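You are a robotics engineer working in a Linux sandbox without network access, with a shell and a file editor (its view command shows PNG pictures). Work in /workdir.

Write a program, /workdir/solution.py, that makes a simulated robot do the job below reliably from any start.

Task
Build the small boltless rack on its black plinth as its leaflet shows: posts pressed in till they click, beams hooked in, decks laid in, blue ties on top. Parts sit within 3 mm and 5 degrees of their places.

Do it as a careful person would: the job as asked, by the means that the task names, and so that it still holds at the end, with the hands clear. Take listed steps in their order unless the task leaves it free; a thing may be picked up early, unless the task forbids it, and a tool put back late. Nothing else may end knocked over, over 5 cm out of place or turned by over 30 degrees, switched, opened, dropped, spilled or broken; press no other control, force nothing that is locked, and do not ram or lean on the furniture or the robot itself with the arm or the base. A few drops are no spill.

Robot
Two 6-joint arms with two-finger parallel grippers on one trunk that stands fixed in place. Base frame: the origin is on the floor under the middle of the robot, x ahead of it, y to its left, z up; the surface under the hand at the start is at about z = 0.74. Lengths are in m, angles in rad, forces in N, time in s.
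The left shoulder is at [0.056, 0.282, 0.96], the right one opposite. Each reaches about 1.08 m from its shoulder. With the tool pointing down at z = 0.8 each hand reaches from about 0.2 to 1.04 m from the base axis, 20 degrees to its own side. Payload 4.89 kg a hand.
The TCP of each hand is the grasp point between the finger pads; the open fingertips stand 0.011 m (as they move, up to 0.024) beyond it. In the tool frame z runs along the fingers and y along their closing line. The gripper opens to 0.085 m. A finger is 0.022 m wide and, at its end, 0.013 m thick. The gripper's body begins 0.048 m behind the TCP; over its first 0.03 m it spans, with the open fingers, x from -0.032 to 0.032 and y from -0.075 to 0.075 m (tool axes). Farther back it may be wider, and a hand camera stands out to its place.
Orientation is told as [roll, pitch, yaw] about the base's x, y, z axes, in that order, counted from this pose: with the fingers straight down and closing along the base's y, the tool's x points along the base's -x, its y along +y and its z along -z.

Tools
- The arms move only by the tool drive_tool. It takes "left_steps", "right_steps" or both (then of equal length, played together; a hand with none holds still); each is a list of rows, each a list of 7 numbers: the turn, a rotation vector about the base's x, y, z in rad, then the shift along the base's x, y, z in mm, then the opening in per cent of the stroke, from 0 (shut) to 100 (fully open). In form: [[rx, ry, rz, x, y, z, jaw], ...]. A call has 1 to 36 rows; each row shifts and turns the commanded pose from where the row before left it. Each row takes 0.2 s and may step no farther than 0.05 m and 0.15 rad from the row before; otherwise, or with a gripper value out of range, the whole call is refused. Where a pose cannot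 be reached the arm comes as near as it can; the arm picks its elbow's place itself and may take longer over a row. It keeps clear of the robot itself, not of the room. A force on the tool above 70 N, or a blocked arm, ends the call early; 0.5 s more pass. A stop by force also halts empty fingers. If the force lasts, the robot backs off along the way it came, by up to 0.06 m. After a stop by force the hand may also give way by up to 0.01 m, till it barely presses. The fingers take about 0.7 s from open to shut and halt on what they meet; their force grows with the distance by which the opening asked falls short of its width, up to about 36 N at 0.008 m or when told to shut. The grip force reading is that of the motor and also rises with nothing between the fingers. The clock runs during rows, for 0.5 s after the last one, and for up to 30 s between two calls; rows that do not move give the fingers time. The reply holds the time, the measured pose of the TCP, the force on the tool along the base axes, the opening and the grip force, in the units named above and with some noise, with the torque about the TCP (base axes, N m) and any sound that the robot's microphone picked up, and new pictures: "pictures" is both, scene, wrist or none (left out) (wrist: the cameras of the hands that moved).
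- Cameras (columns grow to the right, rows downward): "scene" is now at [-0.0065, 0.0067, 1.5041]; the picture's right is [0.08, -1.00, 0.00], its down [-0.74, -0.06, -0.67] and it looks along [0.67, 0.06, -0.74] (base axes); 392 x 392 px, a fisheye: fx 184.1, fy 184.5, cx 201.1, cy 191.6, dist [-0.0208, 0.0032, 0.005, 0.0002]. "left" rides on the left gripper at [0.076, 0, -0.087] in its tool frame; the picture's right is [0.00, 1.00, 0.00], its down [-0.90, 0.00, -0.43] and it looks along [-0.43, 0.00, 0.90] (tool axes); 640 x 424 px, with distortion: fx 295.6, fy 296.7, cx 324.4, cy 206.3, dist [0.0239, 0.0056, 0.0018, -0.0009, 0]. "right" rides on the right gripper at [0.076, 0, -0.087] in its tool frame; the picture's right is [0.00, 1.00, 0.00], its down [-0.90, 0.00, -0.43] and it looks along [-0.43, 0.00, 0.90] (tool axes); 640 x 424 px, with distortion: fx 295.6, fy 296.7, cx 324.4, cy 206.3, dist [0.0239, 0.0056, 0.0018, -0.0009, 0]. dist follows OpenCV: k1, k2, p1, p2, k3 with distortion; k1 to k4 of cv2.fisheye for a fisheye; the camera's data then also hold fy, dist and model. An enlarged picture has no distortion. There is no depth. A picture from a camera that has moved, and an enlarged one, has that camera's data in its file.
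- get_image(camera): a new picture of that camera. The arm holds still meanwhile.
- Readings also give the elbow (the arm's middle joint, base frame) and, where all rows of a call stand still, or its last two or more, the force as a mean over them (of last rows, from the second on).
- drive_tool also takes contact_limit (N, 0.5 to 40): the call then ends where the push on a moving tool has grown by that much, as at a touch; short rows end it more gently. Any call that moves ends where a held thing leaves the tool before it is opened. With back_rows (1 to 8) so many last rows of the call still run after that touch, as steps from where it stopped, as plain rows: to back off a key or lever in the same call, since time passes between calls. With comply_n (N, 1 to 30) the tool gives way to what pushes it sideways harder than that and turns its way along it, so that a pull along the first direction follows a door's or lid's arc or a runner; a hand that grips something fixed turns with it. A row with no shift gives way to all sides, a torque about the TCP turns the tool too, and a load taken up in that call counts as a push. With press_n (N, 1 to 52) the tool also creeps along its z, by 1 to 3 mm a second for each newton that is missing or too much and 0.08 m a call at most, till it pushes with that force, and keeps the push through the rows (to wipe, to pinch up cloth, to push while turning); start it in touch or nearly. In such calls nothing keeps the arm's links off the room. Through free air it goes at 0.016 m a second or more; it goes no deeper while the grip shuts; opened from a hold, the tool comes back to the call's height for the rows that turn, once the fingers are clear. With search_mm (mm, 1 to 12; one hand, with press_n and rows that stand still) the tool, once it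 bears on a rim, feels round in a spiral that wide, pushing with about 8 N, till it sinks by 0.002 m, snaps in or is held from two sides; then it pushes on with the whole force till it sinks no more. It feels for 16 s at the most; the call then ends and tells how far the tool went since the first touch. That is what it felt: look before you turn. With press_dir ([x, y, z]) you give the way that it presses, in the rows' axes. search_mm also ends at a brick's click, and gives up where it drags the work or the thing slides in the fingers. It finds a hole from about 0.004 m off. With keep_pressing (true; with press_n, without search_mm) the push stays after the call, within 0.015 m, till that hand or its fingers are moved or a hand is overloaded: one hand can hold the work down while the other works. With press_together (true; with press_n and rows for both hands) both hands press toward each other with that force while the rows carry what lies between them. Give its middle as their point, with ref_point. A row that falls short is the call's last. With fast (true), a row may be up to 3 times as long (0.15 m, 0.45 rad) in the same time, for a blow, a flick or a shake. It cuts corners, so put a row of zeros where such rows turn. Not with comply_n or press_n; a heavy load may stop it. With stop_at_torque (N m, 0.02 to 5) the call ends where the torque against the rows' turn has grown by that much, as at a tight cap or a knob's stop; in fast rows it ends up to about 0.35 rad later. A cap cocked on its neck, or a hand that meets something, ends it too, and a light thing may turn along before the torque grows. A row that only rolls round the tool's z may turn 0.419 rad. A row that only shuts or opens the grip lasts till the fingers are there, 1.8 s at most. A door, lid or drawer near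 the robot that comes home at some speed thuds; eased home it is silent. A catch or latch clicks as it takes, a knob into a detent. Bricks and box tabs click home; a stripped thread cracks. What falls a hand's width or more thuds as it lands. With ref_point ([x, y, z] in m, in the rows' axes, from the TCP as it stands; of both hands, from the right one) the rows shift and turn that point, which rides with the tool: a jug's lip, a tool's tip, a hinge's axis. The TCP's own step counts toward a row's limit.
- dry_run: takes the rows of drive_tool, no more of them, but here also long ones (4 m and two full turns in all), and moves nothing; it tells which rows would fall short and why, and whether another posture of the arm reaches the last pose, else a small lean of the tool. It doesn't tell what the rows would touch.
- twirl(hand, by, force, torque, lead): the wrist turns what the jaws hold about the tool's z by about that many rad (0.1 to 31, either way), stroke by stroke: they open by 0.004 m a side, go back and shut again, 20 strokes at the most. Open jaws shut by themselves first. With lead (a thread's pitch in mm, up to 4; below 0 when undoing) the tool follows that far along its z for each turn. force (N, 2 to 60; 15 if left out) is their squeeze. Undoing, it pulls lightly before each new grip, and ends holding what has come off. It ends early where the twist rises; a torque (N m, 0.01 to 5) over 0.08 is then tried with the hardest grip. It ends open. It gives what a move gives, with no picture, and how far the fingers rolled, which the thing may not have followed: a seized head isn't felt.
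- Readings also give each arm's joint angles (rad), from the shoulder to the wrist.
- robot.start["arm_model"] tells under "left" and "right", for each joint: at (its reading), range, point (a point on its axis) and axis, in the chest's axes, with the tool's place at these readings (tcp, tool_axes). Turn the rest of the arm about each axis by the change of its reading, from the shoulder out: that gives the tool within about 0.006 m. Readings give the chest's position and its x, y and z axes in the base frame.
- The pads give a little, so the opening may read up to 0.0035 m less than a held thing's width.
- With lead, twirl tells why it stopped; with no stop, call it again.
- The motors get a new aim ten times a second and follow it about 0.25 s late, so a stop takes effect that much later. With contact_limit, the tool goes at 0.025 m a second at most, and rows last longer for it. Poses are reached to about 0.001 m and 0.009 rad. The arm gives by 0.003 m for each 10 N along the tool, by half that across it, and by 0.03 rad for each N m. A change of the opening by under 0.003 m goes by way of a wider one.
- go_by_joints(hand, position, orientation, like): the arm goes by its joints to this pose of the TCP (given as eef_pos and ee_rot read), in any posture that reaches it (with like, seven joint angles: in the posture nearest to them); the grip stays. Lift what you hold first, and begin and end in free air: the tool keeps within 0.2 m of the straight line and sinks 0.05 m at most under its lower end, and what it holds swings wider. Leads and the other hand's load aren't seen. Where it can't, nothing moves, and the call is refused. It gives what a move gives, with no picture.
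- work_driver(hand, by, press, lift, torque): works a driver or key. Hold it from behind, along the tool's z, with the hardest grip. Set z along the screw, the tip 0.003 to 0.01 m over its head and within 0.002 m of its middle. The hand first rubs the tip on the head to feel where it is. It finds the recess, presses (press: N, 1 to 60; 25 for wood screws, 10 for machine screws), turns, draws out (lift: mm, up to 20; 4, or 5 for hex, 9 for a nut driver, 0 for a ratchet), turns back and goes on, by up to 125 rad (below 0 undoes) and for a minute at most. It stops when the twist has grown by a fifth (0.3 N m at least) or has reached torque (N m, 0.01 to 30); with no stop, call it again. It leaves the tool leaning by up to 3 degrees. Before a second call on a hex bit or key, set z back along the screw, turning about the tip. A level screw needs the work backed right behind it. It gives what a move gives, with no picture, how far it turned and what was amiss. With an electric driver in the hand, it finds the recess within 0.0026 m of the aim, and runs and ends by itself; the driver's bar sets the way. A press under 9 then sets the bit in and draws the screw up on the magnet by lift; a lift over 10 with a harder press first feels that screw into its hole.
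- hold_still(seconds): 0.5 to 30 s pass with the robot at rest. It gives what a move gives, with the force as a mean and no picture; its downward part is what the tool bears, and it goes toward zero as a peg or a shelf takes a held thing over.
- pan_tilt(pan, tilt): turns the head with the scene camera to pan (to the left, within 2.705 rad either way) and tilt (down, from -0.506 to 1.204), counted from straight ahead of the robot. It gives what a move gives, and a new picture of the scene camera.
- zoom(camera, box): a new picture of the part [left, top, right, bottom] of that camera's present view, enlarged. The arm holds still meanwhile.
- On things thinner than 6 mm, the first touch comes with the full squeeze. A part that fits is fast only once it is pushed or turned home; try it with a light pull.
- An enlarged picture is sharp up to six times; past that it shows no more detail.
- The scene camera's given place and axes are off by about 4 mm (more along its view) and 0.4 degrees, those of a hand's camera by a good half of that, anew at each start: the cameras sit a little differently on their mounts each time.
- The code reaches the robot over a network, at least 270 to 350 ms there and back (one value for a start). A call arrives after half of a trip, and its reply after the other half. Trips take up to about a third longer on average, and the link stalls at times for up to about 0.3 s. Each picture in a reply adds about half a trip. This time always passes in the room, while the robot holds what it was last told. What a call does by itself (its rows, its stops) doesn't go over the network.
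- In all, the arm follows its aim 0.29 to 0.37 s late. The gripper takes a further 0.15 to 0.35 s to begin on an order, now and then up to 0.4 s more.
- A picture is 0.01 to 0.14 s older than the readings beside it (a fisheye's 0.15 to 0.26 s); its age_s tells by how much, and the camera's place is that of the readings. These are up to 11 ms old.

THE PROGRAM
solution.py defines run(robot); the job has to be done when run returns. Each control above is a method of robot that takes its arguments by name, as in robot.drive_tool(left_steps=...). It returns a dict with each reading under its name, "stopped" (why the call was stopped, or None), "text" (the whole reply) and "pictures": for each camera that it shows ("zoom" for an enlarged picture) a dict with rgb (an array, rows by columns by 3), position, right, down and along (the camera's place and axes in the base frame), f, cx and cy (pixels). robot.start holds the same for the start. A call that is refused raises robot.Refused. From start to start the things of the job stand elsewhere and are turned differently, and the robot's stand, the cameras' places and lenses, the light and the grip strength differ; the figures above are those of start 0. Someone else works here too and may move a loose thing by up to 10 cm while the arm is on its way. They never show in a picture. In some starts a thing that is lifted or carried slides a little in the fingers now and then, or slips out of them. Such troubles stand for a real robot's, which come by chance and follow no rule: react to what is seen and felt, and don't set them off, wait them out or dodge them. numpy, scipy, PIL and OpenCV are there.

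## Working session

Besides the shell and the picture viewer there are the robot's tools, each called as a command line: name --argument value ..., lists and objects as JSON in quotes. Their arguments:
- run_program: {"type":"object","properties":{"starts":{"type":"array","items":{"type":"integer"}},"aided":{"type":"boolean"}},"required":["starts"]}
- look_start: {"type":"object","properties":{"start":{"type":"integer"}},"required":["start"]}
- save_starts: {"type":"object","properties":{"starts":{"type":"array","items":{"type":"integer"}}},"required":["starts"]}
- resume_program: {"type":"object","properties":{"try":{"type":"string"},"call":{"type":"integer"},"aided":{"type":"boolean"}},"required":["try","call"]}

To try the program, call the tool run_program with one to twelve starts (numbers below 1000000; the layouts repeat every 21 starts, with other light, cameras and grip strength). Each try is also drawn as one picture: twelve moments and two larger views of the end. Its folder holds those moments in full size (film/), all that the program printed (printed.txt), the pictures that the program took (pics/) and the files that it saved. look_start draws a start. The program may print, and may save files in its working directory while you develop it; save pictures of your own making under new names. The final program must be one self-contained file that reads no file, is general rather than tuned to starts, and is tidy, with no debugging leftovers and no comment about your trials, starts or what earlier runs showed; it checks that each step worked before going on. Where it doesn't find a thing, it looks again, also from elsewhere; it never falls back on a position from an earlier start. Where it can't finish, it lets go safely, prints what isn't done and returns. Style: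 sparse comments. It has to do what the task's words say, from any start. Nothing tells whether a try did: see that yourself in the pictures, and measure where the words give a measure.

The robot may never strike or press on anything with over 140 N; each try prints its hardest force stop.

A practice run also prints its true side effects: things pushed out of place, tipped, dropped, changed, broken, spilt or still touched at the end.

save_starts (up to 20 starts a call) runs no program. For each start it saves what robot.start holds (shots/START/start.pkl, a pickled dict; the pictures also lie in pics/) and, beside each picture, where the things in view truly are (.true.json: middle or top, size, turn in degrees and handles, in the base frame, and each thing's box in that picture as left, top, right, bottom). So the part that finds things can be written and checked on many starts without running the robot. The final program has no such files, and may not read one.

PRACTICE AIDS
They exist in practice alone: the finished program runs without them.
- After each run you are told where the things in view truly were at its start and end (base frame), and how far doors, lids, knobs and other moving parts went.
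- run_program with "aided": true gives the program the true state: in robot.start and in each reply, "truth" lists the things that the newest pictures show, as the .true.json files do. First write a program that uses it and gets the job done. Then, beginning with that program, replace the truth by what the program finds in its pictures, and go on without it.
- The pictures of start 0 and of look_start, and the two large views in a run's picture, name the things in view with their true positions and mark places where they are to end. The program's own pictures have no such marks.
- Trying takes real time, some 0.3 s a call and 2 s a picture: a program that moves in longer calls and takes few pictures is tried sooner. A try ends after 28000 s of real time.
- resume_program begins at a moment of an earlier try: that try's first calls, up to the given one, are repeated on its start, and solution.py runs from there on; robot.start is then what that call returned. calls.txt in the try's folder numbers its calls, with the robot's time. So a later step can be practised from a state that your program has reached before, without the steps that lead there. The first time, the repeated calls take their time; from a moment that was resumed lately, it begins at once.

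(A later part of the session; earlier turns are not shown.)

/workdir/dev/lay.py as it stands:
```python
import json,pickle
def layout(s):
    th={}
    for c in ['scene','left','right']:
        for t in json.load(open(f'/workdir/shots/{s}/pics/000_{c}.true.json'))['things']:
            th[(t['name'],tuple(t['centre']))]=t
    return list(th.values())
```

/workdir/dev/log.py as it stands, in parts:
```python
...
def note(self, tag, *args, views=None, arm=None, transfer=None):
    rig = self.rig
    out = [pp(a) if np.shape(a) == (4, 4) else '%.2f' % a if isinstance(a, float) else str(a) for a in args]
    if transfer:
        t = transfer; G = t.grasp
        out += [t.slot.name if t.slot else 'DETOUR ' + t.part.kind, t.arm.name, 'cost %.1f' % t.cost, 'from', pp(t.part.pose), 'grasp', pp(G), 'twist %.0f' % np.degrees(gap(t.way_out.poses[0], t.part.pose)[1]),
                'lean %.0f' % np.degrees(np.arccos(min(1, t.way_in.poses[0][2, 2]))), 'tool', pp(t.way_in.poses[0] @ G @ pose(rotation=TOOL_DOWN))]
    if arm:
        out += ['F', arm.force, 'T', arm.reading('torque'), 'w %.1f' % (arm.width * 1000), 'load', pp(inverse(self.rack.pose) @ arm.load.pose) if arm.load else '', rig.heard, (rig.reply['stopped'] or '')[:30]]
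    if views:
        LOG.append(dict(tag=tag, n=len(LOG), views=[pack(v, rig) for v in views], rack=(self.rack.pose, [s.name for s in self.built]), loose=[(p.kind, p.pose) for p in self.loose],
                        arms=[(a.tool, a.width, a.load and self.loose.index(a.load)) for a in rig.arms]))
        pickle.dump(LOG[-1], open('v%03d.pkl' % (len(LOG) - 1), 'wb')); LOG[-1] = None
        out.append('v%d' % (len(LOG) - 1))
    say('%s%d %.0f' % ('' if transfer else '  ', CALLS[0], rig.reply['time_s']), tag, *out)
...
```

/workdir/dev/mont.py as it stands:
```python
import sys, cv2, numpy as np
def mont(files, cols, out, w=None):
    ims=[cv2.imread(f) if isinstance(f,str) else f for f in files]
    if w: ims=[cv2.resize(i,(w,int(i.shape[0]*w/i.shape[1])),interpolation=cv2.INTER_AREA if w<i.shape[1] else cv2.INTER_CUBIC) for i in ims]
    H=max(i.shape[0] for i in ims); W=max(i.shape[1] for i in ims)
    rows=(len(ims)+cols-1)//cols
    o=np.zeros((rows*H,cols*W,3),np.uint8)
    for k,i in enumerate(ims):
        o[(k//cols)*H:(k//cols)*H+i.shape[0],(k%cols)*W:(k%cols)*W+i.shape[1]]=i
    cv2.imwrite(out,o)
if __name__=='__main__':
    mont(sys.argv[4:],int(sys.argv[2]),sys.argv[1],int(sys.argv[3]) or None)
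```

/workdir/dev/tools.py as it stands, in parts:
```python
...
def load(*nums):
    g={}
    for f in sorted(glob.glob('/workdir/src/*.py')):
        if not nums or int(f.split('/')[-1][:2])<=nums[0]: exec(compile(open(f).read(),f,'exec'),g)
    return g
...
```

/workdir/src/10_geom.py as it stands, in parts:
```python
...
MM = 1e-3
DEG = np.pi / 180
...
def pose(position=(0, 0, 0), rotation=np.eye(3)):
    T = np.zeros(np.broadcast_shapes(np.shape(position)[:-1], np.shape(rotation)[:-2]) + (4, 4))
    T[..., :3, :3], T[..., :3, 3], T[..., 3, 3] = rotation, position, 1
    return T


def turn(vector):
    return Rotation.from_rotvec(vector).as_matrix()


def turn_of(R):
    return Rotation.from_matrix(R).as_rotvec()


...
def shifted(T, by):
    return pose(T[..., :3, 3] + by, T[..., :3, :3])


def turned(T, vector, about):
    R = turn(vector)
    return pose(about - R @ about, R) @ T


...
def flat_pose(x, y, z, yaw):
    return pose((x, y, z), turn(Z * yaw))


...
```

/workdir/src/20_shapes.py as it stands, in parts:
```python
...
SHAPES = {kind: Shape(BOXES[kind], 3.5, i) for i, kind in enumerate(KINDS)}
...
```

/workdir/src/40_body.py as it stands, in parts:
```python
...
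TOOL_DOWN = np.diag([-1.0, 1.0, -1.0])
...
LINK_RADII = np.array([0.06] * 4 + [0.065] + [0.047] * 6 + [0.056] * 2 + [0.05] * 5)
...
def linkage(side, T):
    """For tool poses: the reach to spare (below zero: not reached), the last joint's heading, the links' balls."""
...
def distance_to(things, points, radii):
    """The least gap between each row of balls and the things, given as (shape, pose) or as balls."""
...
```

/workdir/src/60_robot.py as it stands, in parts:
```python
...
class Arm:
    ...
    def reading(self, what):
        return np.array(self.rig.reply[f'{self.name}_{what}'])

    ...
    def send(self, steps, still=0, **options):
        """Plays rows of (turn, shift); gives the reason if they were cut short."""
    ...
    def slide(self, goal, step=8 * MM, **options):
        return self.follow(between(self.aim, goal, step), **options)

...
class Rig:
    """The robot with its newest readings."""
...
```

```bash
cd /workdir; sed -i 's/^    if r.get(.stopped.) or heard: .*/    st = r.get("stopped") or ""\n    if heard or st and "as much as was asked" not in st: say("    call", CALLS[0], tool, st, *heard)/; s/(rig.reply\[.stopped.\] or ..)\[:30\]/(rig.reply["stopped"] or "")[:17]/; s/np.degrees(gap(t.way_out.poses\[0\], t.part.pose)\[1\])/(np.degrees(gap(t.way_out.poses[0], t.part.pose)[1]) if t.way_out else 0)/' dev/log.py; f(){ grep -v "as much as was asked" $1 | cut -c1-200; }; f runs/016_start21/log.txt | grep -n "" | sed -n '/lower far beam/,$p' | head -60; echo; f runs/016_start24/log.txt | head -40
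```

```text
33:147 333 transfer lower far beam right cost 3.6 from [654.4 -84.7 748.3|-0.0 0.0 90.1] grasp [17.4 0.0 32.7|177.3 -0.0 31.3] twist 0 lean 8 tool [947.7 -55.1 869.0|22.2 8.9 -90.3]
34:  154 363 prelook [0.5 -2.1 -0.9|-0.0 -0.0 -0.0] 0.61 v17
35:  163 383 measure [-0.1 -0.1 0.6|-0.2 -0.1 0.1] [1.0 1.4 0.0|0.0 -0.0 -0.1] 0.78 0.50 v18
36:  169 392 measure [-0.7 -0.1 0.6|0.1 0.3 -0.4] [0.2 0.1 0.0|-0.0 -0.0 0.0] 0.81 0.49 v19
37:  171 396 thread 0.00 -1.10 F [-0.1  0.6 -1.2] T [0.07 0.01 0.02] w 9.8 load [-0.3 33.2 118.0|-0.5 -12.5 179.5] heard: snap 
38:  176 405 thread 0.00 -1.10 F [ 0.  -0.8 -1. ] T [ 0.01  0.03 -0.02] w 9.8 load [-1.4 38.1 117.3|-0.1 12.7 -176.1] heard: snap 
39:  177 406 thread 0.00 0.20 F [-0.1 -0.2 -0.9] T [0.04 0.03 0.  ] w 9.8 load [-0.2 38.0 117.2|-0.1 12.7 -176.1] heard: snap 
40:  178 409 thread 0.00 0.20 F [ 0.4  0.4 -1. ] T [ 0.02 -0.01 -0.02] w 9.8 load [0.8 52.6 114.9|0.3 12.7 -179.1] heard: snap 
41:  181 411 measure [0.3 0.5 -0.4|0.3 0.1 -0.2] [-0.1 -0.3 0.0|-0.0 -0.0 -0.1] 0.75 0.47 v20
42:  187 423 press 4 2.89 F [ 1.5  1.  -0.1] T [-0.06  0.04 -0.05] w 9.8 load [-0.1 52.8 100.0|-0.4 13.1 -179.3]  stopped in row 11 (right hand)
43:  188 425 press 7 2.36 F [ 0.4 -0.5  1. ] T [-0.03  0.01 -0.02] w 9.8 load [-0.1 52.8 99.4|-0.3 12.3 -179.5]  stopped in row 5 (right hand):
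44:  189 427 press 9 2.14 F [ 0.5 -0.4  0.5] T [ 0.11 -0.04 -0.01] w 9.8 load [0.0 52.9 99.2|-0.4 12.3 -179.5]  stopped in row 6 (right hand):
45:  190 429 press 9 1.99 F [ 0.3 -0.4  0.8] T [ 0.09  0.04 -0.01] w 9.8 load [-0.1 53.0 99.1|-0.7 12.3 -179.4]  stopped in row 5 (right hand):
46:  194 432 measure [-0.1 0.4 0.6|0.2 0.8 -0.2] [0.0 -0.2 0.0|-0.0 -0.0 0.0] 0.72 0.46 v21
47:  200 444 press 4 4.36 F [-0.4  0.7 -1. ] T [ 0.15  0.02 -0.09] w 9.8 load [-0.2 52.7 101.4|0.1 12.5 -179.4]  stopped in row 10 (right hand)
48:  201 446 press 7 3.66 F [-1.3  0.1 -0.4] T [ 0.1   0.04 -0.05] w 9.8 load [-0.2 52.7 100.7|0.1 12.4 -179.2]  stopped in row 5 (right hand):
49:  202 448 press 9 1.93 F [-0.4  0.9  0.1] T [0.04 0.06 0.04] w 9.8 load [-0.2 52.6 99.0|-0.5 12.4 -179.5]  stopped in row 6 (right hand):
50:  203 450 press 9 1.83 F [-3.9  2.9  0.4] T [ 0.26  0.11 -0.05] w 9.8 load [-0.2 52.6 98.9|0.5 -12.4 179.5]  stopped in row 5 (right hand):
51:  207 453 measure [-0.6 -0.8 0.8|0.2 0.7 0.2] [0.2 0.3 0.0|0.0 -0.0 -0.0] 0.74 0.47 v22
52:  213 465 press 4 11.06 F [-0.2 -1.1  0.1] T [0.05 0.03 0.09] w 9.8 load [0.2 53.9 108.1|-0.1 -12.7 179.4]  stopped in row 7 (right hand):
53:  214 467 press 7 9.90 F [-2.2  0.4 -1.1] T [0.05 0.05 0.01] w 9.8 load [0.1 53.3 107.0|0.0 -12.2 179.5]  stopped in row 5 (right hand):
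54:  215 469 press 9 2.73 F [-4.3  0.2  0.4] T [0.06 0.12 0.05] w 9.8 load [0.0 53.4 99.8|0.2 11.9 -179.4]  stopped in row 8 (right hand):
55:  216 471 press 9 2.48 F [-3.5 -0.8 -0.9] T [ 0.02  0.12 -0.02] w 9.8 load [-0.1 53.4 99.6|-0.1 12.0 -179.3]  stopped in row 5 (right hand):
56:  220 474 measure [0.9 0.6 0.1|0.2 0.6 -0.2] [-0.3 -0.2 0.0|0.0 -0.0 -0.0] 0.77 0.47 v23
57:  226 486 press 4 8.77 F [0.3 0.1 0.1] T [0.07 0.   0.03] w 9.8 load [-1.0 52.1 105.8|0.2 -12.4 179.4]  stopped in row 8 (right hand):
58:  227 488 press 7 3.16 F [0.  0.3 0.6] T [0.21 0.01 0.06] w 9.8 load [-1.1 52.8 100.2|0.3 -12.6 179.5]  stopped in row 7 (right hand):
59:  228 490 press 9 3.11 F [1.5 0.8 0.6] T [ 0.15 -0.01 -0.02] w 9.8 load [-1.0 52.8 100.2|-0.0 12.6 -179.5]  stopped in row 5 (right hand):
60:  229 492 press 9 3.07 F [ 2.  -0.5  0.4] T [0.19 0.03 0.01] w 9.8 load [-1.0 52.8 100.1|0.4 12.5 -179.5]  stopped in row 6 (right hand):
61:  233 495 measure [-1.0 0.1 -0.2|0.3 -0.3 -0.2] [0.3 -0.1 0.0|0.0 -0.0 -0.0] 0.75 0.46 v24
62:  239 507 press 4 9.28 F [-0.3  1.3 -1.4] T [0.04 0.03 0.07] w 9.8 load [0.3 52.9 106.4|-0.3 -12.9 179.5]  stopped in row 7 (right hand):
63:  240 510 press 7 3.13 F [0.  1.7 0.2] T [ 0.02 -0.03  0.09] w 9.8 load [0.2 52.8 100.2|-0.4 12.6 -179.4]  stopped in row 8 (right hand):
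64:  241 511 press 9 2.94 F [1.  0.  2.6] T [0.02 0.01 0.02] w 9.8 load [0.1 52.8 100.0|-0.5 12.7 -179.5]  stopped in row 5 (right hand):
65:  242 513 press 9 2.97 F [-0.1  0.6  1.5] T [0.19 0.04 0.  ] w 9.8 load [0.2 52.8 100.1|-0.3 12.7 -179.5]  stopped in row 5 (right hand):
66:  246 516 measure [0.8 0.4 0.4|0.2 0.5 -0.2] [-0.1 0.1 0.0|0.0 -0.0 -0.0] 0.78 0.46 v25
67:  249 524 press 4 8.52 F [-1.   1.3 -1.1] T [0.06 0.05 0.06] w 9.8 load [-0.6 52.4 105.6|0.1 12.5 -179.6]  stopped in row 8 (right hand):
68:  250 526 press 7 5.02 F [-3.5  1.8 -1.6] T [0.01 0.12 0.07] w 9.8 load [-0.7 52.6 102.1|0.2 12.4 -179.5]  stopped in row 6 (right hand):
69:  251 528 press 9 2.36 F [-0.7  0.8 -0.1] T [0.   0.08 0.01] w 9.8 load [-0.9 52.5 99.4|-0.8 12.5 -179.5]  stopped in row 6 (right hand):
70:  252 529 press 9 2.28 F [-2.8  1.4  0.7] T [ 0.25  0.08 -0.04] w 9.8 load [-0.8 52.5 99.4|0.6 -12.5 179.4]  stopped in row 5 (right hand):
71:  256 532 measure [0.1 -0.6 0.4|0.2 0.4 0.4] [0.1 0.1 0.0|0.0 -0.0 -0.0] 0.76 0.46 v26
72:  262 544 press 4 14.14 F [-0.8  0.7 -0.2] T [0.1  0.03 0.01] w 9.8 load [-1.3 55.2 111.2|-0.4 12.9 -179.3]  stopped in row 5 (right hand):
73:  263 546 press 7 12.13 F [-0.6  1.7  1.2] T [ 0.23 -0.01  0.03] w 9.8 load [-1.0 55.5 109.2|-1.0 12.7 -179.2]  stopped in row 6 (right hand):
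74:  267 548 measure [-1.1 0.7 0.6|0.2 0.6 -0.2] [0.1 -0.0 0.0|0.0 -0.0 -0.0] 0.74 0.46 v27
75:  273 560 press 4 8.88 F [ 0.9 -0.5  0.1] T [ 0.04  0.01 -0.01] w 9.8 load [0.1 51.4 106.0|-0.6 12.5 -179.5]  stopped in row 8 (right hand):
76:  274 563 press 7 4.59 F [0.8 0.  0.9] T [ 0.08 -0.01  0.02] w 9.8 load [0.1 52.0 101.7|0.1 -13.0 179.5]  stopped in row 7 (right hand):
77:  275 565 press 9 4.54 F [2.3 0.8 0.5] T [ 0.06 -0.03 -0.04] w 9.8 load [0.1 51.9 101.6|0.2 -12.4 179.6]  stopped in row 6 (right hand):
78:  276 567 press 9 4.42 F [1.2 0.5 0.9] T [0.04 0.05 0.01] w 9.8 load [0.0 51.9 101.5|0.4 -12.8 179.5]  stopped in row 5 (right hand):
79:TROUBLE 277 the lower far beam does not go in
80:  301 620 misfit far right post [-0.1 0.1 1.2|0.1 0.1 0.0] 0.41 262.00
81:  301 620 misfit near right post [-0.2 -1.1 1.0|-0.2 -0.0 0.3] 0.50 658.60
82:  301 620 misfit far left post [0.9 -0.1 0.4|0.0 -0.3 0.1] 0.47 677.20
83:  301 620 misfit near left post [-0.2 0.2 -0.0|0.2 0.0 0.1] 0.45 978.20
84:  301 620 survey {} {'beam': 4, 'deck': 2, 'tie': 2} 4 v28

  23 61 survey {'post': 4, 'beam': 4, 'deck': 2, 'tie': 2} {'deck': 2, 'beam': 4, 'tie': 2, 'post': 4} 0 v0
23 61 transfer far left post left cost 2.5 from [917.5 147.5 765.6|81.3 -46.0 -47.9] grasp [0.0 21.0 188.0|69.3 69.3 -69.3] twist 0 lean 0 tool [862.3 74.3 943.8|-34.3 -85.2 -34.3]
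  28 101 prelook [-0.0 -0.3 0.1|-0.2 0.1 0.8] 0.52 v1
  38 124 measure [-0.8 1.0 -0.9|0.6 0.4 -0.1] [0.0 -0.3 -0.0|-0.0 -0.0 -0.1] 0.58 0.57 v2
  45 134 measure [0.1 -0.3 0.2|-0.1 -0.0 -0.1] [0.4 0.2 -0.0|-0.0 -0.0 0.1] 0.56 0.53 v3
  50 147 press 4 2.16 F [-0.7 -0.1 -1.6] T [-0.03  0.06 -0.02] w 15.7 load [-110.2 52.8 18.2|-0.3 0.4 -179.8]  
  51 148 press 7 2.17 F [-1.   0.2  0.1] T [-0.01  0.2  -0.04] w 15.7 load [-110.2 52.9 18.2|-0.3 0.4 -179.8]  
  52 150 press 9 2.18 F [-0.8  0.6 -2.5] T [ 0.04  0.18 -0.02] w 15.7 load [-110.2 52.7 18.2|-0.5 0.4 -179.9]  
  53 152 press 9 1.77 F [-1.9  0.2 -0.1] T [ 0.06  0.3  -0.07] w 15.7 load [-110.3 52.9 17.8|-0.6 0.4 -180.0]  
  57 155 measure [0.2 0.1 -0.2|0.1 -0.0 -0.0] [-0.2 0.1 -0.0|-0.0 -0.0 -0.0] 0.60 0.55 v4
  63 169 press 4 1.40 F [ 0.4 -0.7 -0.5] T [ 0.04  0.05 -0.03] w 15.7 load [-110.5 51.9 17.4|-0.5 0.1 -180.0]  
  64 171 press 7 1.28 F [ 0.1  0.1 -0.3] T [ 0.01  0.03 -0.01] w 15.7 load [-110.2 52.2 17.3|0.3 -0.0 180.0]  
  65 172 press 9 1.89 F [-0.1 -0.1 -1. ] T [0.03 0.01 0.02] w 15.7 load [-110.6 52.5 17.9|0.8 -0.4 180.0]  
  66 174 press 9 1.66 F [-0.9 -0.3 -1.1] T [-0.01  0.17  0.01] w 15.7 load [-110.6 52.5 17.7|-0.6 0.3 -180.0]  
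  70 178 measure [-0.2 0.0 -0.1|-0.1 0.1 -0.0] [-0.1 0.1 -0.0|-0.0 -0.0 0.0] 0.59 0.55 v5
  76 192 press 4 2.19 F [-1.  -0.4 -0.8] T [-0.04  0.19 -0.03] w 15.7 load [-109.9 53.8 18.2|0.2 -0.4 179.8]  
  77 194 press 7 2.08 F [-1.2 -0.3 -2.2] T [-0.05  0.26 -0.05] w 15.7 load [-110.0 53.9 18.1|0.2 -0.4 179.9]  
  78 195 press 9 2.33 F [-1.7 -0.9 -2.1] T [-0.05  0.23 -0.02] w 15.7 load [-110.2 54.0 18.3|0.4 -0.6 179.9]  
  79 197 press 9 2.80 F [-1.4  0.1 -1.8] T [-0.05  0.32 -0.02] w 15.7 load [-110.2 53.8 18.8|-0.7 0.8 -180.0]  
  83 200 measure [0.1 0.6 0.3|0.3 -0.0 -0.0] [0.1 -0.1 -0.0|-0.0 -0.0 -0.0] 0.55 0.55 v6
  89 215 press 4 1.97 F [ 0.2 -0.1 -1.2] T [0.   0.02 0.03] w 15.7 load [-109.0 50.5 18.0|-0.2 -0.1 179.9]  
  90 217 press 7 1.89 F [-0.3  0.2  0.1] T [ 0.08 -0.03  0.03] w 15.7 load [-109.0 50.6 17.9|0.0 -0.2 179.8]  
  91 218 press 9 1.79 F [-0.1  0.8 -0.8] T [0.06 0.09 0.  ] w 15.7 load [-109.0 50.6 17.8|0.0 -0.2 179.9]  
  92 220 press 9 2.82 F [-1.1  1.3 -0.6] T [ 0.2   0.18 -0.03] w 15.7 load [-109.2 51.7 18.8|0.5 -0.7 179.8]  
  96 224 measure [0.5 -0.4 -0.1|-0.2 -0.1 -0.1] [0.1 -0.1 -0.0|-0.0 -0.0 0.0] 0.59 0.53 v7
  102 238 press 4 3.86 F [-1.2 -0.2 -1.2] T [ 0.11  0.1  -0.01] w 15.7 load [-110.0 53.7 19.9|-0.6 0.6 -180.0]  
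  103 240 press 7 3.80 F [-0.5  0.5 -0.6] T [0.05 0.11 0.  ] w 15.7 load [-110.2 53.9 19.8|-0.7 0.7 -180.0]  
  104 241 press 9 4.15 F [-0.5  0.1 -1.5] T [ 0.13  0.19 -0.01] w 15.7 load [-110.3 54.2 20.1|-1.0 0.9 -180.0]  
  105 243 press 9 4.07 F [-0.6  1.3 -1.1] T [0.18 0.19 0.  ] w 15.7 load [-110.3 54.2 20.1|-1.2 1.0 -179.9]  
  109 246 measure [0.4 1.3 -0.4|0.4 -0.1 0.1] [-0.3 0.1 -0.0|-0.0 -0.0 -0.0] 0.59 0.56 v8
  115 261 press 4 3.25 F [-0.9  0.  -0.4] T [0.03 0.03 0.03] w 15.7 load [-110.8 53.0 19.3|-0.6 0.1 -180.0]  
  116 262 press 7 3.59 F [-0.1  1.4 -1.3] T [ 0.01  0.02 -0.01] w 15.7 load [-110.6 53.0 19.6|0.7 -0.3 180.0]  
  117 264 press 9 3.72 F [ 0.6  0.1 -1.7] T [0.03 0.02 0.01] w 15.7 load [-110.7 53.3 19.7|0.9 -0.4 179.9]  
  118 266 press 9 4.19 F [-0.6 -0.3 -0.9] T [ 0.1   0.2  -0.02] w 15.7 load [-110.6 53.6 20.2|1.0 -0.6 180.0]  
  122 269 measure [-0.9 0.3 0.5|0.1 0.2 -0.1] [0.2 -0.1 -0.0|-0.0 -0.0 0.0] 0.58 0.55 v9
  128 283 press 4 4.01 F [-1.1 -0.2 -2.2] T [ 0.07  0.25 -0.05] w 15.7 load [-110.8 53.7 20.0|0.5 -0.0 179.8]  
  129 285 press 7 3.80 F [-1.8 -0.3 -0.1] T [ 0.04  0.28 -0.02] w 15.7 load [-110.8 53.8 19.8|0.5 -0.0 179.8]  
  130 286 press 9 4.27 F [-1.   0.1 -1. ] T [ 0.02  0.23 -0.06] w 15.7 load [-111.0 54.2 20.3|0.8 -0.2 179.9]  
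  131 288 press 9 4.52 F [-1.1 -0.2 -1.6] T [ 0.09  0.3  -0.04] w 15.7 load [-110.9 54.3 20.5|1.0 -0.4 179.8]  
  135 292 measure [-0.6 1.4 -0.0|0.4 0.3 0.0] [0.1 0.0 -0.0|-0.0 -0.0 -0.0] 0.60 0.56 v10
```

```bash
cd /workdir && f(){ grep -v "as much as was asked" $1 | cut -c1-200; }; f runs/016_start22/log.txt | sed -n '/lower far beam/,$p' | head -48
```

```text
154 348 transfer lower far beam right cost 3.0 from [620.2 -284.4 741.5|-0.0 -0.0 92.0] grasp [-2.3 0.0 33.3|179.3 -0.0 15.7] twist 0 lean 8 tool [963.3 -184.5 870.2|13.8 2.2 -83.7]
  159 369 prelook [0.4 0.1 -0.5|-0.0 -0.0 -0.1] 0.73 v17
  168 389 measure [-0.7 -0.1 0.5|-0.8 -0.3 0.0] [0.3 0.3 0.0|-0.0 -0.0 -0.0] 0.77 0.52 v18
  173 396 measure [-0.5 -0.6 -0.6|-1.1 0.1 -0.0] [-0.0 0.1 0.0|-0.0 -0.0 -0.0] 0.80 0.51 v19
  178 405 thread 0.00 -1.10 F [ 0.2 -0.2 -0.6] T [-0.05 -0.03  0.01] w 9.9 load [-1.5 33.7 115.5|0.1 12.8 -179.4] heard: snap 
  183 414 thread 0.00 -1.10 F [-0.1  0.  -1.2] T [0.   0.   0.04] w 9.9 load [-1.8 38.9 115.8|-0.9 12.7 -176.7] heard: snap 
  184 415 thread 0.00 0.20 F [-0.7  0.5 -0.2] T [ 0.03 -0.01  0.  ] w 9.9 load [-0.7 38.7 117.1|-0.9 12.7 -176.7] heard: snap 
  185 417 thread 0.00 0.20 F [-0.7 -0.6 -0.7] T [0.02 0.03 0.06] w 9.9 load [-0.2 43.4 116.8|-0.4 12.2 -177.5] heard: snap stopped in row 5 (right hand):
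  189 420 measure [-0.3 -0.2 -0.1|-0.7 -0.4 0.0] [0.2 0.1 -0.0|-0.0 -0.0 0.0] 0.77 0.51 v20
  190 424 thread 0.70 -1.10 F [-0.1  0.2 -1. ] T [-0.02 -0.02  0.  ] w 9.9 load [-1.7 33.4 116.6|-0.0 -13.0 179.1] heard: snap 
  195 432 thread 0.70 -1.10 F [-0.3 -0.5 -0.6] T [ 0.    0.02 -0.02] w 9.9 load [0.2 38.3 117.0|-0.3 12.3 -176.6] heard: snap 
  196 433 thread 0.70 0.20 F [-0.4 -0.1 -0.8] T [ 0.03 -0.02 -0.02] w 9.9 load [1.4 39.3 117.5|-0.3 12.4 -176.7] heard: snap 
  197 435 thread 0.70 0.20 F [-1.2 -0.9 -0.5] T [0.01 0.04 0.09] w 9.9 load [0.1 43.7 116.5|-0.3 12.7 -177.4] heard: snap stopped in row 5 (right hand):
  201 438 measure [-0.1 -0.6 0.3|-0.5 -0.2 0.0] [0.1 0.0 0.0|-0.0 -0.0 -0.0] 0.77 0.51 v21
  202 441 thread 1.40 -1.10 F [ 0.5 -0.2  0.1] T [ 0.01 -0.02 -0.02] w 9.9 load [1.0 33.0 116.6|-0.4 -12.3 179.0] heard: snap 
  207 450 thread 1.40 -1.10 F [-0.3  0.6 -0.7] T [0.   0.   0.02] w 9.9 load [-1.4 40.0 115.5|0.0 12.2 -176.5] heard: snap 
  208 451 thread 1.40 0.20 F [-1.  -1.  -0.7] T [ 0.    0.   -0.02] w 9.9 load [0.5 38.7 115.7|0.0 12.2 -176.5] heard: snap 
  209 453 thread 1.40 0.20 F [ 0.4 -0.7 -0.5] T [ 0.04  0.01 -0.05] w 9.9 load [1.1 44.8 114.1|-0.0 12.0 -177.8] heard: snap stopped in row 6 (right hand):
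  213 456 measure [0.4 0.4 0.1|-0.3 -0.1 -0.0] [-0.3 -0.1 0.0|-0.0 -0.0 0.0] 0.79 0.51 v22
  214 460 thread 2.10 -1.10 F [-0.4  0.2 -0.1] T [-0.02 -0.02 -0.02] w 9.9 load [0.9 32.0 117.4|-0.3 -13.1 179.1] heard: snap 
  219 469 thread 2.10 -1.10 F [-0.4 -0.5  0.4] T [ 0.01  0.   -0.01] w 9.9 load [0.6 38.2 117.7|-0.1 12.3 -176.3] heard: snap 
  220 470 thread 2.10 0.20 F [ 0.4 -0.2 -0.6] T [ 0.    0.01 -0.04] w 9.9 load [1.4 38.2 118.3|-0.1 12.3 -176.3] heard: snap 
  221 473 thread 2.10 0.20 F [-0.7 -0.1  0.5] T [ 0.02 -0.01  0.01] w 9.9 load [1.8 51.5 113.9|0.2 12.5 -179.3] heard: snap 
  224 474 measure [0.3 -0.7 -0.2|-0.6 0.1 -0.3] [-0.0 0.1 -0.0|-0.0 -0.0 0.0] 0.81 0.49 v23
  230 486 press 4 4.93 F [ 0.5 -2.5 -1.1] T [-0.06 -0.01  0.04] w 9.9 load [0.3 54.1 102.0|-0.2 -12.8 179.4]  stopped in row 9 (right hand):
  231 488 press 7 2.56 F [ 3.1 -2.2 -0.5] T [-0.07 -0.04 -0.03] w 9.9 load [0.3 54.2 99.6|-0.6 13.3 -179.5]  stopped in row 5 (right hand):
  232 490 press 9 -0.38 F [ 6.8 -2.6  7.7] T [-0.04 -0.16 -0.19] w 9.9 load [0.2 54.5 96.7|-0.1 -12.5 179.5]  
  233 491 press 9 -0.38 F [ 6.1 -2.2 10.3] T [-0.07 -0.1  -0.15] w 9.9 load [0.2 54.5 96.7|0.1 12.7 -179.5]  
  237 495 measure [-2.3 0.3 0.3|-0.3 0.2 -0.3] [0.2 -0.0 0.0|-0.0 -0.0 0.0] 0.79 0.50 v24
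  243 505 press 4 16.43 F [ 0.3 -1.3 -0.8] T [-0.07  0.04  0.  ] w 9.9 load [2.2 50.7 113.5|0.1 -13.5 179.4]  stopped in row 4 (right hand):
  244 507 press 7 8.51 F [-0.1 -2.6  0.1] T [ 0.06  0.03 -0.01] w 9.9 load [2.8 52.2 105.6|-0.9 13.2 -179.4]  stopped in row 8 (right hand):
  245 509 press 9 8.52 F [ 1.5 -3.  -0.2] T [ 0.06 -0.04  0.03] w 9.9 load [2.8 51.9 105.6|0.2 -13.1 179.4]  stopped in row 5 (right hand):
  246 510 press 9 8.61 F [ 2.7 -2.4 -0.4] T [ 0.03 -0.05  0.04] w 9.9 load [2.9 51.7 105.7|-0.1 -12.9 179.5]  stopped in row 2 (right hand):
    call 247 drive_tool  heard: pop
  250 513 measure [0.4 -0.8 -0.8|-0.5 -2.9 0.5] [-0.1 -0.1 -0.0|-0.0 -0.0 0.0] 0.82 0.49 v25
  256 523 press 4 12.82 F [ 0.4 -0.9 -0.8] T [-0.01  0.01  0.  ] w 9.9 load [2.5 49.6 109.9|-0.2 -13.4 179.4]  stopped in row 3 (right hand):
  257 524 press 7 12.82 F [-0.3  0.3 -0.1] T [-0.06  0.01 -0.01] w 9.9 load [2.5 49.4 109.9|-0.2 -13.4 179.4] heard: snap stopped in row 4 (right hand):
  262 530 placed v26
  262 530 misfit lower far beam [0.9 -1.1 9.2|0.0 -0.1 -0.1] 0.49 281.80
TROUBLE 262 the lower far beam does not sit right
  282 588 misfit far right post [-0.4 -0.2 0.0|-0.0 0.0 0.1] 0.49 1024.80
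  282 588 misfit far left post [0.8 0.1 -0.4|0.2 -0.1 -0.1] 0.45 1091.60
  282 588 misfit near left post [-0.1 0.2 -0.2|0.2 0.1 0.1] 0.47 1288.60
  282 588 misfit near right post [-0.2 0.0 -0.1|0.1 -0.0 0.2] 0.48 1227.80
  282 588 misfit lower far beam [0.3 -6.4 12.9|0.4 0.1 0.1] 0.57 1114.80
  282 588 survey {'beam': 1} {'deck': 2, 'beam': 4, 'tie': 2} 4 v27
282 588 transfer DETOUR beam right cost 0.5 from [764.5 -184.5 748.7|-0.0 -0.0 90.1] grasp [0.0 0.0 33.5|0.0 180.0 0.0] twist 0 lean 0 tool [730.7 173.8 773.5|0.0 0.0 -0.2]
  287 626 prelook [-0.8 -0.9 -0.5|-0.0 0.0 0.0] 0.68 v28
```

```bash
cd /workdir && sed -n 44,54p runs/016_start24/calls.txt; cat > solution.py <<'EOF'
import numpy as np
def run(robot):
    def go(n, d, still=1, **k):
        r = robot.drive_tool(left_steps=[[0,0,0,*d,0]]*n+[[0,0,0,0,0,0,0]]*still, **k)
        print(d, n, k, r['time_s'], r['left_eef_pos'], r['left_ee_rot'], r['left_contact_force'], r['left_torque'], r['stopped'])
        return r
    print(robot.start['left_eef_pos'], robot.start['left_joint angles'])
    r = go(15, (0,0,-2), contact_limit=4)
    r = go(2, (0,0,-2), contact_limit=7, pictures='both'); print(r['text'])
    r = go(2, (0,0,-2), contact_limit=7)
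    r = go(2, (0,0,-2))
    r = robot.hold_still(seconds=2); print(r['text'])
EOF
```

```text
44 134.2 s zoom
45 134.8 s zoom
46 137.3 s drive_tool
47 139.0 s drive_tool
48 140.6 s drive_tool
49 142.2 s drive_tool
50 146.7 s drive_tool
51 148.2 s drive_tool
52 149.8 s drive_tool
53 151.5 s drive_tool
54 153.7 s drive_tool
```

resume_program --try "016_start24" --call 49

```text
start 24: the program ran to its end; ended at 152 s after 5 calls; force stops 0; side effects: cr post2 is still touched; cr beam01 is still touched; picture: runs/017_start24/film.png
truly, at the start (base frame, m): rack plinth middle [0.764, 0.016, 0.759], turned -134.0 degrees; rack beam middle [0.586, 0.2, 0.753], turned 41.0 degrees; rack beam middle [0.641, 0.158, 0.761], turned -135.0 degrees; rack deck middle [0.467, -0.029, 0.757], turned 133.0 degrees; rack beam middle [0.667, 0.132, 0.761], turned -135.0 degrees; rack beam middle [0.693, 0.106, 0.761], turned -135.0 degrees; rack deck middle [0.607, -0.233, 0.757], turned -53.0 degrees; end tie middle [0.765, 0.306, 0.75], turned 89.0 degrees; end tie middle [0.834, 0.243, 0.75], turned 127.0 degrees; rack post middle [0.851, 0.372, 0.842], turned -153.0 degrees; rack post middle [1.103, 0.169, 0.843], turned 145.0 degrees; rack post middle [0.828, 0.095, 0.766], turned -60.0 degrees; rack post middle [0.906, -0.04, 0.842], turned 112.0 degrees; counter rack leaflet middle [0.863, -0.283, 0.873], turned -137.0 degrees
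truly, at the end (base frame, m): rack plinth middle [0.764, 0.016, 0.759], turned -134.0 degrees; rack beam middle [0.586, 0.2, 0.753], turned 41.0 degrees; rack beam middle [0.642, 0.158, 0.761], turned -135.0 degrees; rack deck middle [0.467, -0.029, 0.757], turned 133.0 degrees; rack beam middle [0.667, 0.132, 0.761], turned -135.0 degrees; rack beam middle [0.693, 0.106, 0.761], turned -135.0 degrees; rack deck middle [0.607, -0.233, 0.757], turned -53.0 degrees; end tie middle [0.765, 0.306, 0.75], turned 89.0 degrees; end tie middle [0.834, 0.243, 0.75], turned 127.0 degrees; rack post middle [0.851, 0.372, 0.842], turned -153.0 degrees; rack post middle [1.103, 0.169, 0.843], turned 145.0 degrees; rack post middle [0.878, 0.058, 0.862], turned 47.0 degrees; rack post middle [0.906, -0.04, 0.842], turned 112.0 degrees; lip balm box middle [1.117, -0.106, 0.779], turned -137.0 degrees; counter rack leaflet middle [0.863, -0.283, 0.873], turned -137.0 degrees; lip balm box middle [1.17, -0.059, 0.779], turned -130.0 degrees
4} 143.6 [0.8613, 0.0731, 0.9469] [2.582, -1.557, 2.944] [-0.6, 0.1, -1.2] [-0.01, 0.11, -0.01] None
(0, 0, -2) 2 {'contact_limit': 7, 'pictures': 'both'} 145.2 [0.8613, 0.0729, 0.9465] [2.488, -1.555, 3.037] [-0.8, -0.9, -0.8] [0.1, 0.21, 0.0] None
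time_s: 145.2
left_eef_pos: [0.8613, 0.0729, 0.9465]
left_ee_rot: [2.488, -1.555, 3.037]
left_contact_force: [-0.8, -0.9, -0.8]
left_torque: [0.1, 0.21, 0.0]
left_grip_width: 0.016
left_grasp_force: 27.5
left_joint angles: [0.073, 1.133, 0.0, 1.302, 4.019, 0.887, 0.002]
left_elbow: [0.444, 0.3844, 1.139]
right_eef_pos: [0.5518, -0.3578, 1.157]
right_ee_rot: [0.002, -0.742, 1.081]
right_contact_force: [0.4, -0.2, -0.6]
right_torque: [0.0, -0.01, 0.01]
right_grip_width: 0.0852
right_grasp_force: 0.0
right_joint angles: [-0.515, -0.206, 0.0, 1.876, 1.644, 0.831, -1.604]
right_elbow: [-0.0115, -0.3683, 1.3785]
left joints allow a turn about the tool's z of: [2.967, -2.967]
the left forearm leant on something, up to 44 N
chest position: [-0.0011, -0.0002, 0.96]
chest axes: [[1.0, 0.0, 0.0013], [0.0, 1.0, 0.0002], [-0.0013, -0.0002, 1.0]]
head pan, tilt: [-0.012, 0.712]
hardest press of base, trunk or arm so far: 44 N
(0, 0, -2) 2 {'contact_limit': 7} 147.3 [0.8605, 0.0727, 0.9468] [2.464, -1.55, 3.06] [-1.7, 0.2, -2.2] [0.06, 0.28, -0.05] None
(0, 0, -2) 2 {} 148.8 [0.8613, 0.0723, 0.9466] [2.354, -1.554, -3.114] [-0.8, 0.7, -1.5] [0.12, 0.27, -0.02] stopped in row 3 (left hand): the arm was blocked (forearm on something outside); the commanded pose is now the measured one
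time_s: 151.6
left_eef_pos: [0.8614, 0.0723, 0.9467]
left_ee_rot: [2.368, -1.553, -3.128]
left_contact_force: [-1.1, 0.5, -1.9]
left_mean force: [-1.24, 0.33, -1.5]
left_torque: [0.05, 0.22, -0.02]
left_grip_width: 0.016
left_grasp_force: 27.9
left_joint angles: [0.075, 1.131, 0.0, 1.302, 4.019, 0.885, -0.002]
left_elbow: [0.4435, 0.3867, 1.1416]
right_eef_pos: [0.5527, -0.3577, 1.1565]
right_ee_rot: [0.002, -0.74, 1.08]
right_contact_force: [0.1, -0.3, 0.6]
right_mean force: [-0.06, -0.02, -0.02]
right_torque: [-0.04, 0.0, -0.01]
right_grip_width: 0.0852
right_grasp_force: 0.1
right_joint angles: [-0.515, -0.206, 0.0, 1.876, 1.644, 0.831, -1.604]
right_elbow: [-0.0115, -0.3683, 1.3785]
the left forearm leant on something, up to 21 N
chest position: [-0.0005, 0.0001, 0.9598]
chest axes: [[1.0, 0.0, 0.0005], [0.0, 1.0, 0.0001], [-0.0005, -0.0001, 1.0]]
head pan, tilt: [-0.012, 0.712]
hardest press of base, trunk or arm so far: 81 N
stops so far: 1
```

```bash
cd /workdir && ls runs/017_start24 runs/017_start24/film runs/017_start24/pics; cat > dev/d3.py <<'EOF'
from tools import *
g=load(); globals().update(g)
T=pose([0.8613, 0.0729, 0.9465],Rotation.from_euler('xyz',[2.488, -1.555, 3.037]).as_matrix()@TOOL_DOWN)
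sp,_,B=linkage(1,T[None]); B=B[0]
beam=(SHAPES['beam'],flat_pose(0.641,0.158,0.748,np.radians(-135)))
print(sp)
for b,r in zip(B,LINK_RADII): print(b,r,distance_to([beam],b[None,None],0))
EOF
python3 dev/d3.py; python3 dev/mont.py dev/m.png 2 800 runs/017_start24/pics/*scene*.png runs/017_start24/pics/*right*.png
```

```text
runs/017_start24:
calls.txt
film
film.png
pics
printed.txt
solution.py

runs/017_start24/film:
00_0s.png
01_15s.png
02_21s.png
03_36s.png
04_48s.png
05_54s.png
06_98s.png
07_103s.png
08_120s.png
09_136s.png
10_144s.png
11_152s.png

runs/017_start24/pics:
068_left.json
068_left.png
068_scene.json
068_scene.png
[0.086]
[0.203 0.271 1.033] 0.06 [0.06]
[0.28  0.265 1.069] 0.06 [0.06]
[0.356 0.26  1.105] 0.06 [0.06]
[0.433 0.254 1.142] 0.06 [0.06]
[0.443 0.392 1.142] 0.065 [0.06]
[0.479 0.389 1.099] 0.047 [0.06]
[0.516 0.386 1.056] 0.047 [0.06]
[0.552 0.384 1.014] 0.047 [0.06]
[0.588 0.381 0.971] 0.047 [0.06]
[0.625 0.378 0.929] 0.047 [0.06]
[0.661 0.375 0.886] 0.047 [0.06]
[0.697 0.373 0.843] 0.056 [0.06]
[0.693 0.313 0.843] 0.056 [0.06]
[0.687 0.239 0.843] 0.05 [0.06]
[0.686 0.239 0.893] 0.05 [0.06]
[0.675 0.25  0.943] 0.05 [0.06]
[0.707 0.219 0.944] 0.05 [0.06]
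[0.736 0.191 0.944] 0.05 [0.06][ WARN:0@0.020] global loadsave.cpp:275 findDecoder imread_('runs/017_start24/pics/*right*.png'): can't open/read file: check file path/integrity
Traceback (most recent call last):
  File "/workdir/dev/mont.py", line 12, in <module>
    mont(sys.argv[4:],int(sys.argv[2]),sys.argv[1],int(sys.argv[3]) or None)
    ~~~~^^^^^^^^^^^^^^^^^^^^^^^^^^^^^^^^^^^^^^^^^^^^^^^^^^^^^^^^^^^^^^^^^^^^
  File "/workdir/dev/mont.py", line 4, in mont
    if w: ims=[cv2.resize(i,(w,int(i.shape[0]*w/i.shape[1])),interpolation=cv2.INTER_AREA if w<i.shape[1] else cv2.INTER_CUBIC) for i in ims]
                                   ^^^^^^^
AttributeError: 'NoneType' object has no attribute 'shape'
```

View /workdir/dev/m.png

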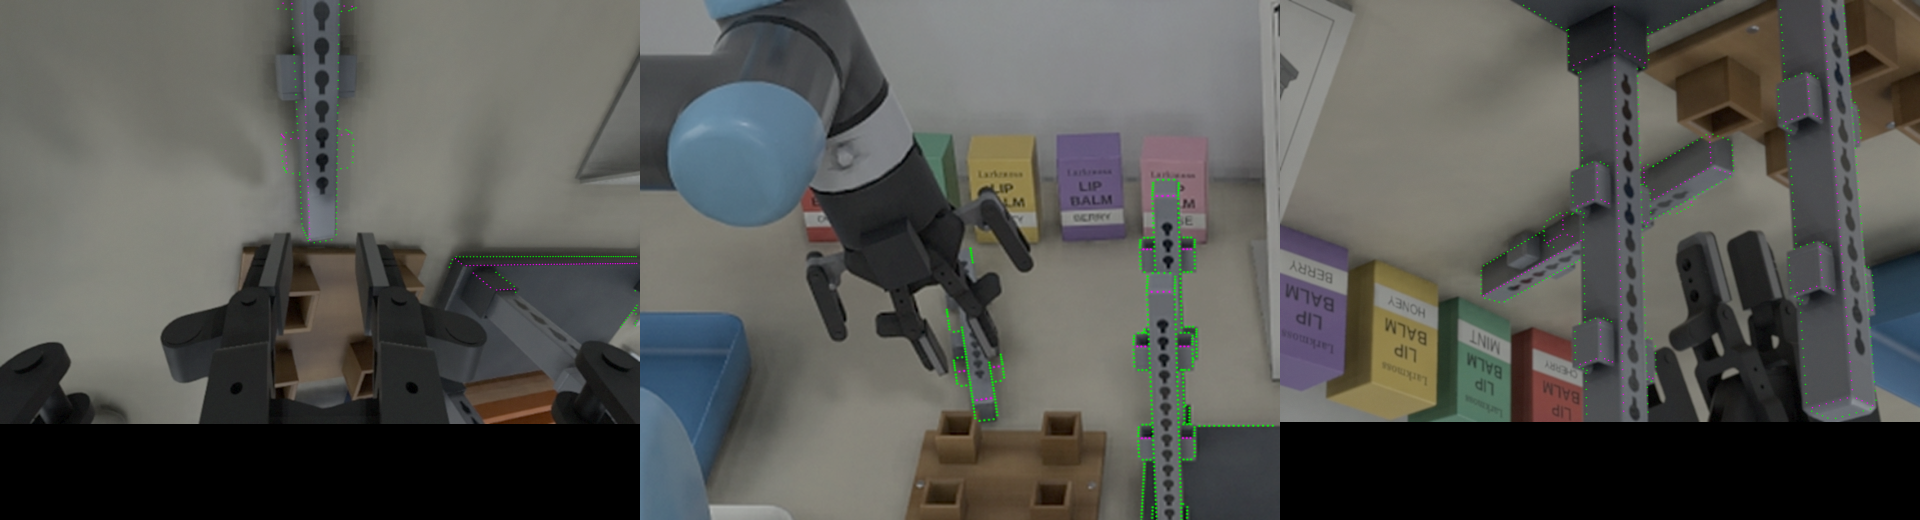

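```bash
cd /workdir && cat src/10_geom.py src/20_shapes.py src/30_vision.py src/40_body.py src/50_grasps.py src/60_robot.py > solution.py; cat >> solution.py <<'EOF'
np.set_printoptions(precision=1, suppress=True, linewidth=200)
def run(robot):
    rig = Rig(robot); arm = rig.arms[1]
    f = open('log.txt','w')
    def show(tag):
        t = arm.tool
        print('%-22s'%tag, '%.1f'%rig.reply['time_s'], (t[:3,3]-arm.aim[:3,3])*1000, turn_of(t[:3,:3]@arm.aim[:3,:3].T)*1000, arm.reading('contact_force'), file=f)
    goal = pose((0.93,-0.2,1.06), turn(-0.15*Y)@turn(-90*DEG*Z)@TOOL_DOWN)
    print(linkage(-1, goal[None])[0], file=f)
    arm.slide(goal, 0.025, still=1); show('arrive')
    for i in range(3): arm.send([], still=1); show('wait')
    for lim in ({}, {'contact_limit':4}):
      for name, d in (('x',X),('y',Y),('z',Z)):
        for s in (1.3,-1.3,-1.3,1.3,15,-15):
            arm.slide(shifted(arm.aim, d*s*MM), 2*MM, still=1, **lim); show('%s %.1f %s'%(name,s,len(lim)))
        arm.send([], still=2); show('wait')
      for s in (0.05,-0.05,-0.05,0.05):
        arm.slide(turned(arm.aim, Z*s, arm.aim[:3,3]), 2*MM, still=1, **lim); show('rz %.2f'%s)
EOF
```

```text
(no output)
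```

run_program --starts '[22]'

```text
start 22: the program ran to its end; ended at 100 s after 54 calls; force stops 0; side effects: none; picture: runs/018_start22/film.png
truly, at the start (base frame, m): rack plinth middle [0.916, -0.188, 0.759], turned -85.0 degrees; rack beam middle [0.621, -0.285, 0.753], turned -88.0 degrees; rack beam middle [0.753, -0.358, 0.753], turned -6.0 degrees; rack deck middle [0.749, -0.474, 0.757], turned 180.0 degrees; rack beam middle [0.728, -0.185, 0.761], turned -90.0 degrees; rack beam middle [0.765, -0.185, 0.761], turned -90.0 degrees; rack deck middle [0.933, -0.45, 0.757], turned -92.0 degrees; end tie middle [0.682, 0.083, 0.75], turned 4.0 degrees; end tie middle [0.773, 0.024, 0.75], turned -12.0 degrees; rack post middle [1.036, -0.019, 0.842], turned -99.0 degrees; rack post middle [0.703, -0.042, 0.842], turned 45.0 degrees; rack post middle [1.093, 0.083, 0.842], turned 61.0 degrees; rack post middle [0.866, 0.072, 0.85], turned 41.0 degrees; white tray middle [0.73, 0.34, 0.76], turned -90.0 degrees
truly, at the end (base frame, m): rack plinth middle [0.916, -0.188, 0.759], turned -85.0 degrees; rack beam middle [0.621, -0.285, 0.753], turned -88.0 degrees; rack beam middle [0.753, -0.358, 0.753], turned -6.0 degrees; rack deck middle [0.749, -0.474, 0.757], turned 180.0 degrees; rack beam middle [0.728, -0.185, 0.761], turned -90.0 degrees; rack beam middle [0.765, -0.185, 0.761], turned -90.0 degrees; rack deck middle [0.933, -0.45, 0.757], turned -92.0 degrees; end tie middle [0.682, 0.083, 0.75], turned 4.0 degrees; end tie middle [0.773, 0.024, 0.75], turned -12.0 degrees; rack post middle [1.036, -0.019, 0.842], turned -99.0 degrees; rack post middle [0.703, -0.042, 0.842], turned 45.0 degrees; rack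 post middle [1.093, 0.083, 0.842], turned 61.0 degrees; rack post middle [0.866, 0.072, 0.85], turned 41.0 degrees; counter rack leaflet middle [1.13, -0.341, 0.873], turned -85.0 degrees; white tray middle [0.73, 0.34, 0.76], turned -90.0 degrees; lip balm box middle [1.215, -0.035, 0.779], turned -92.0 degrees
```

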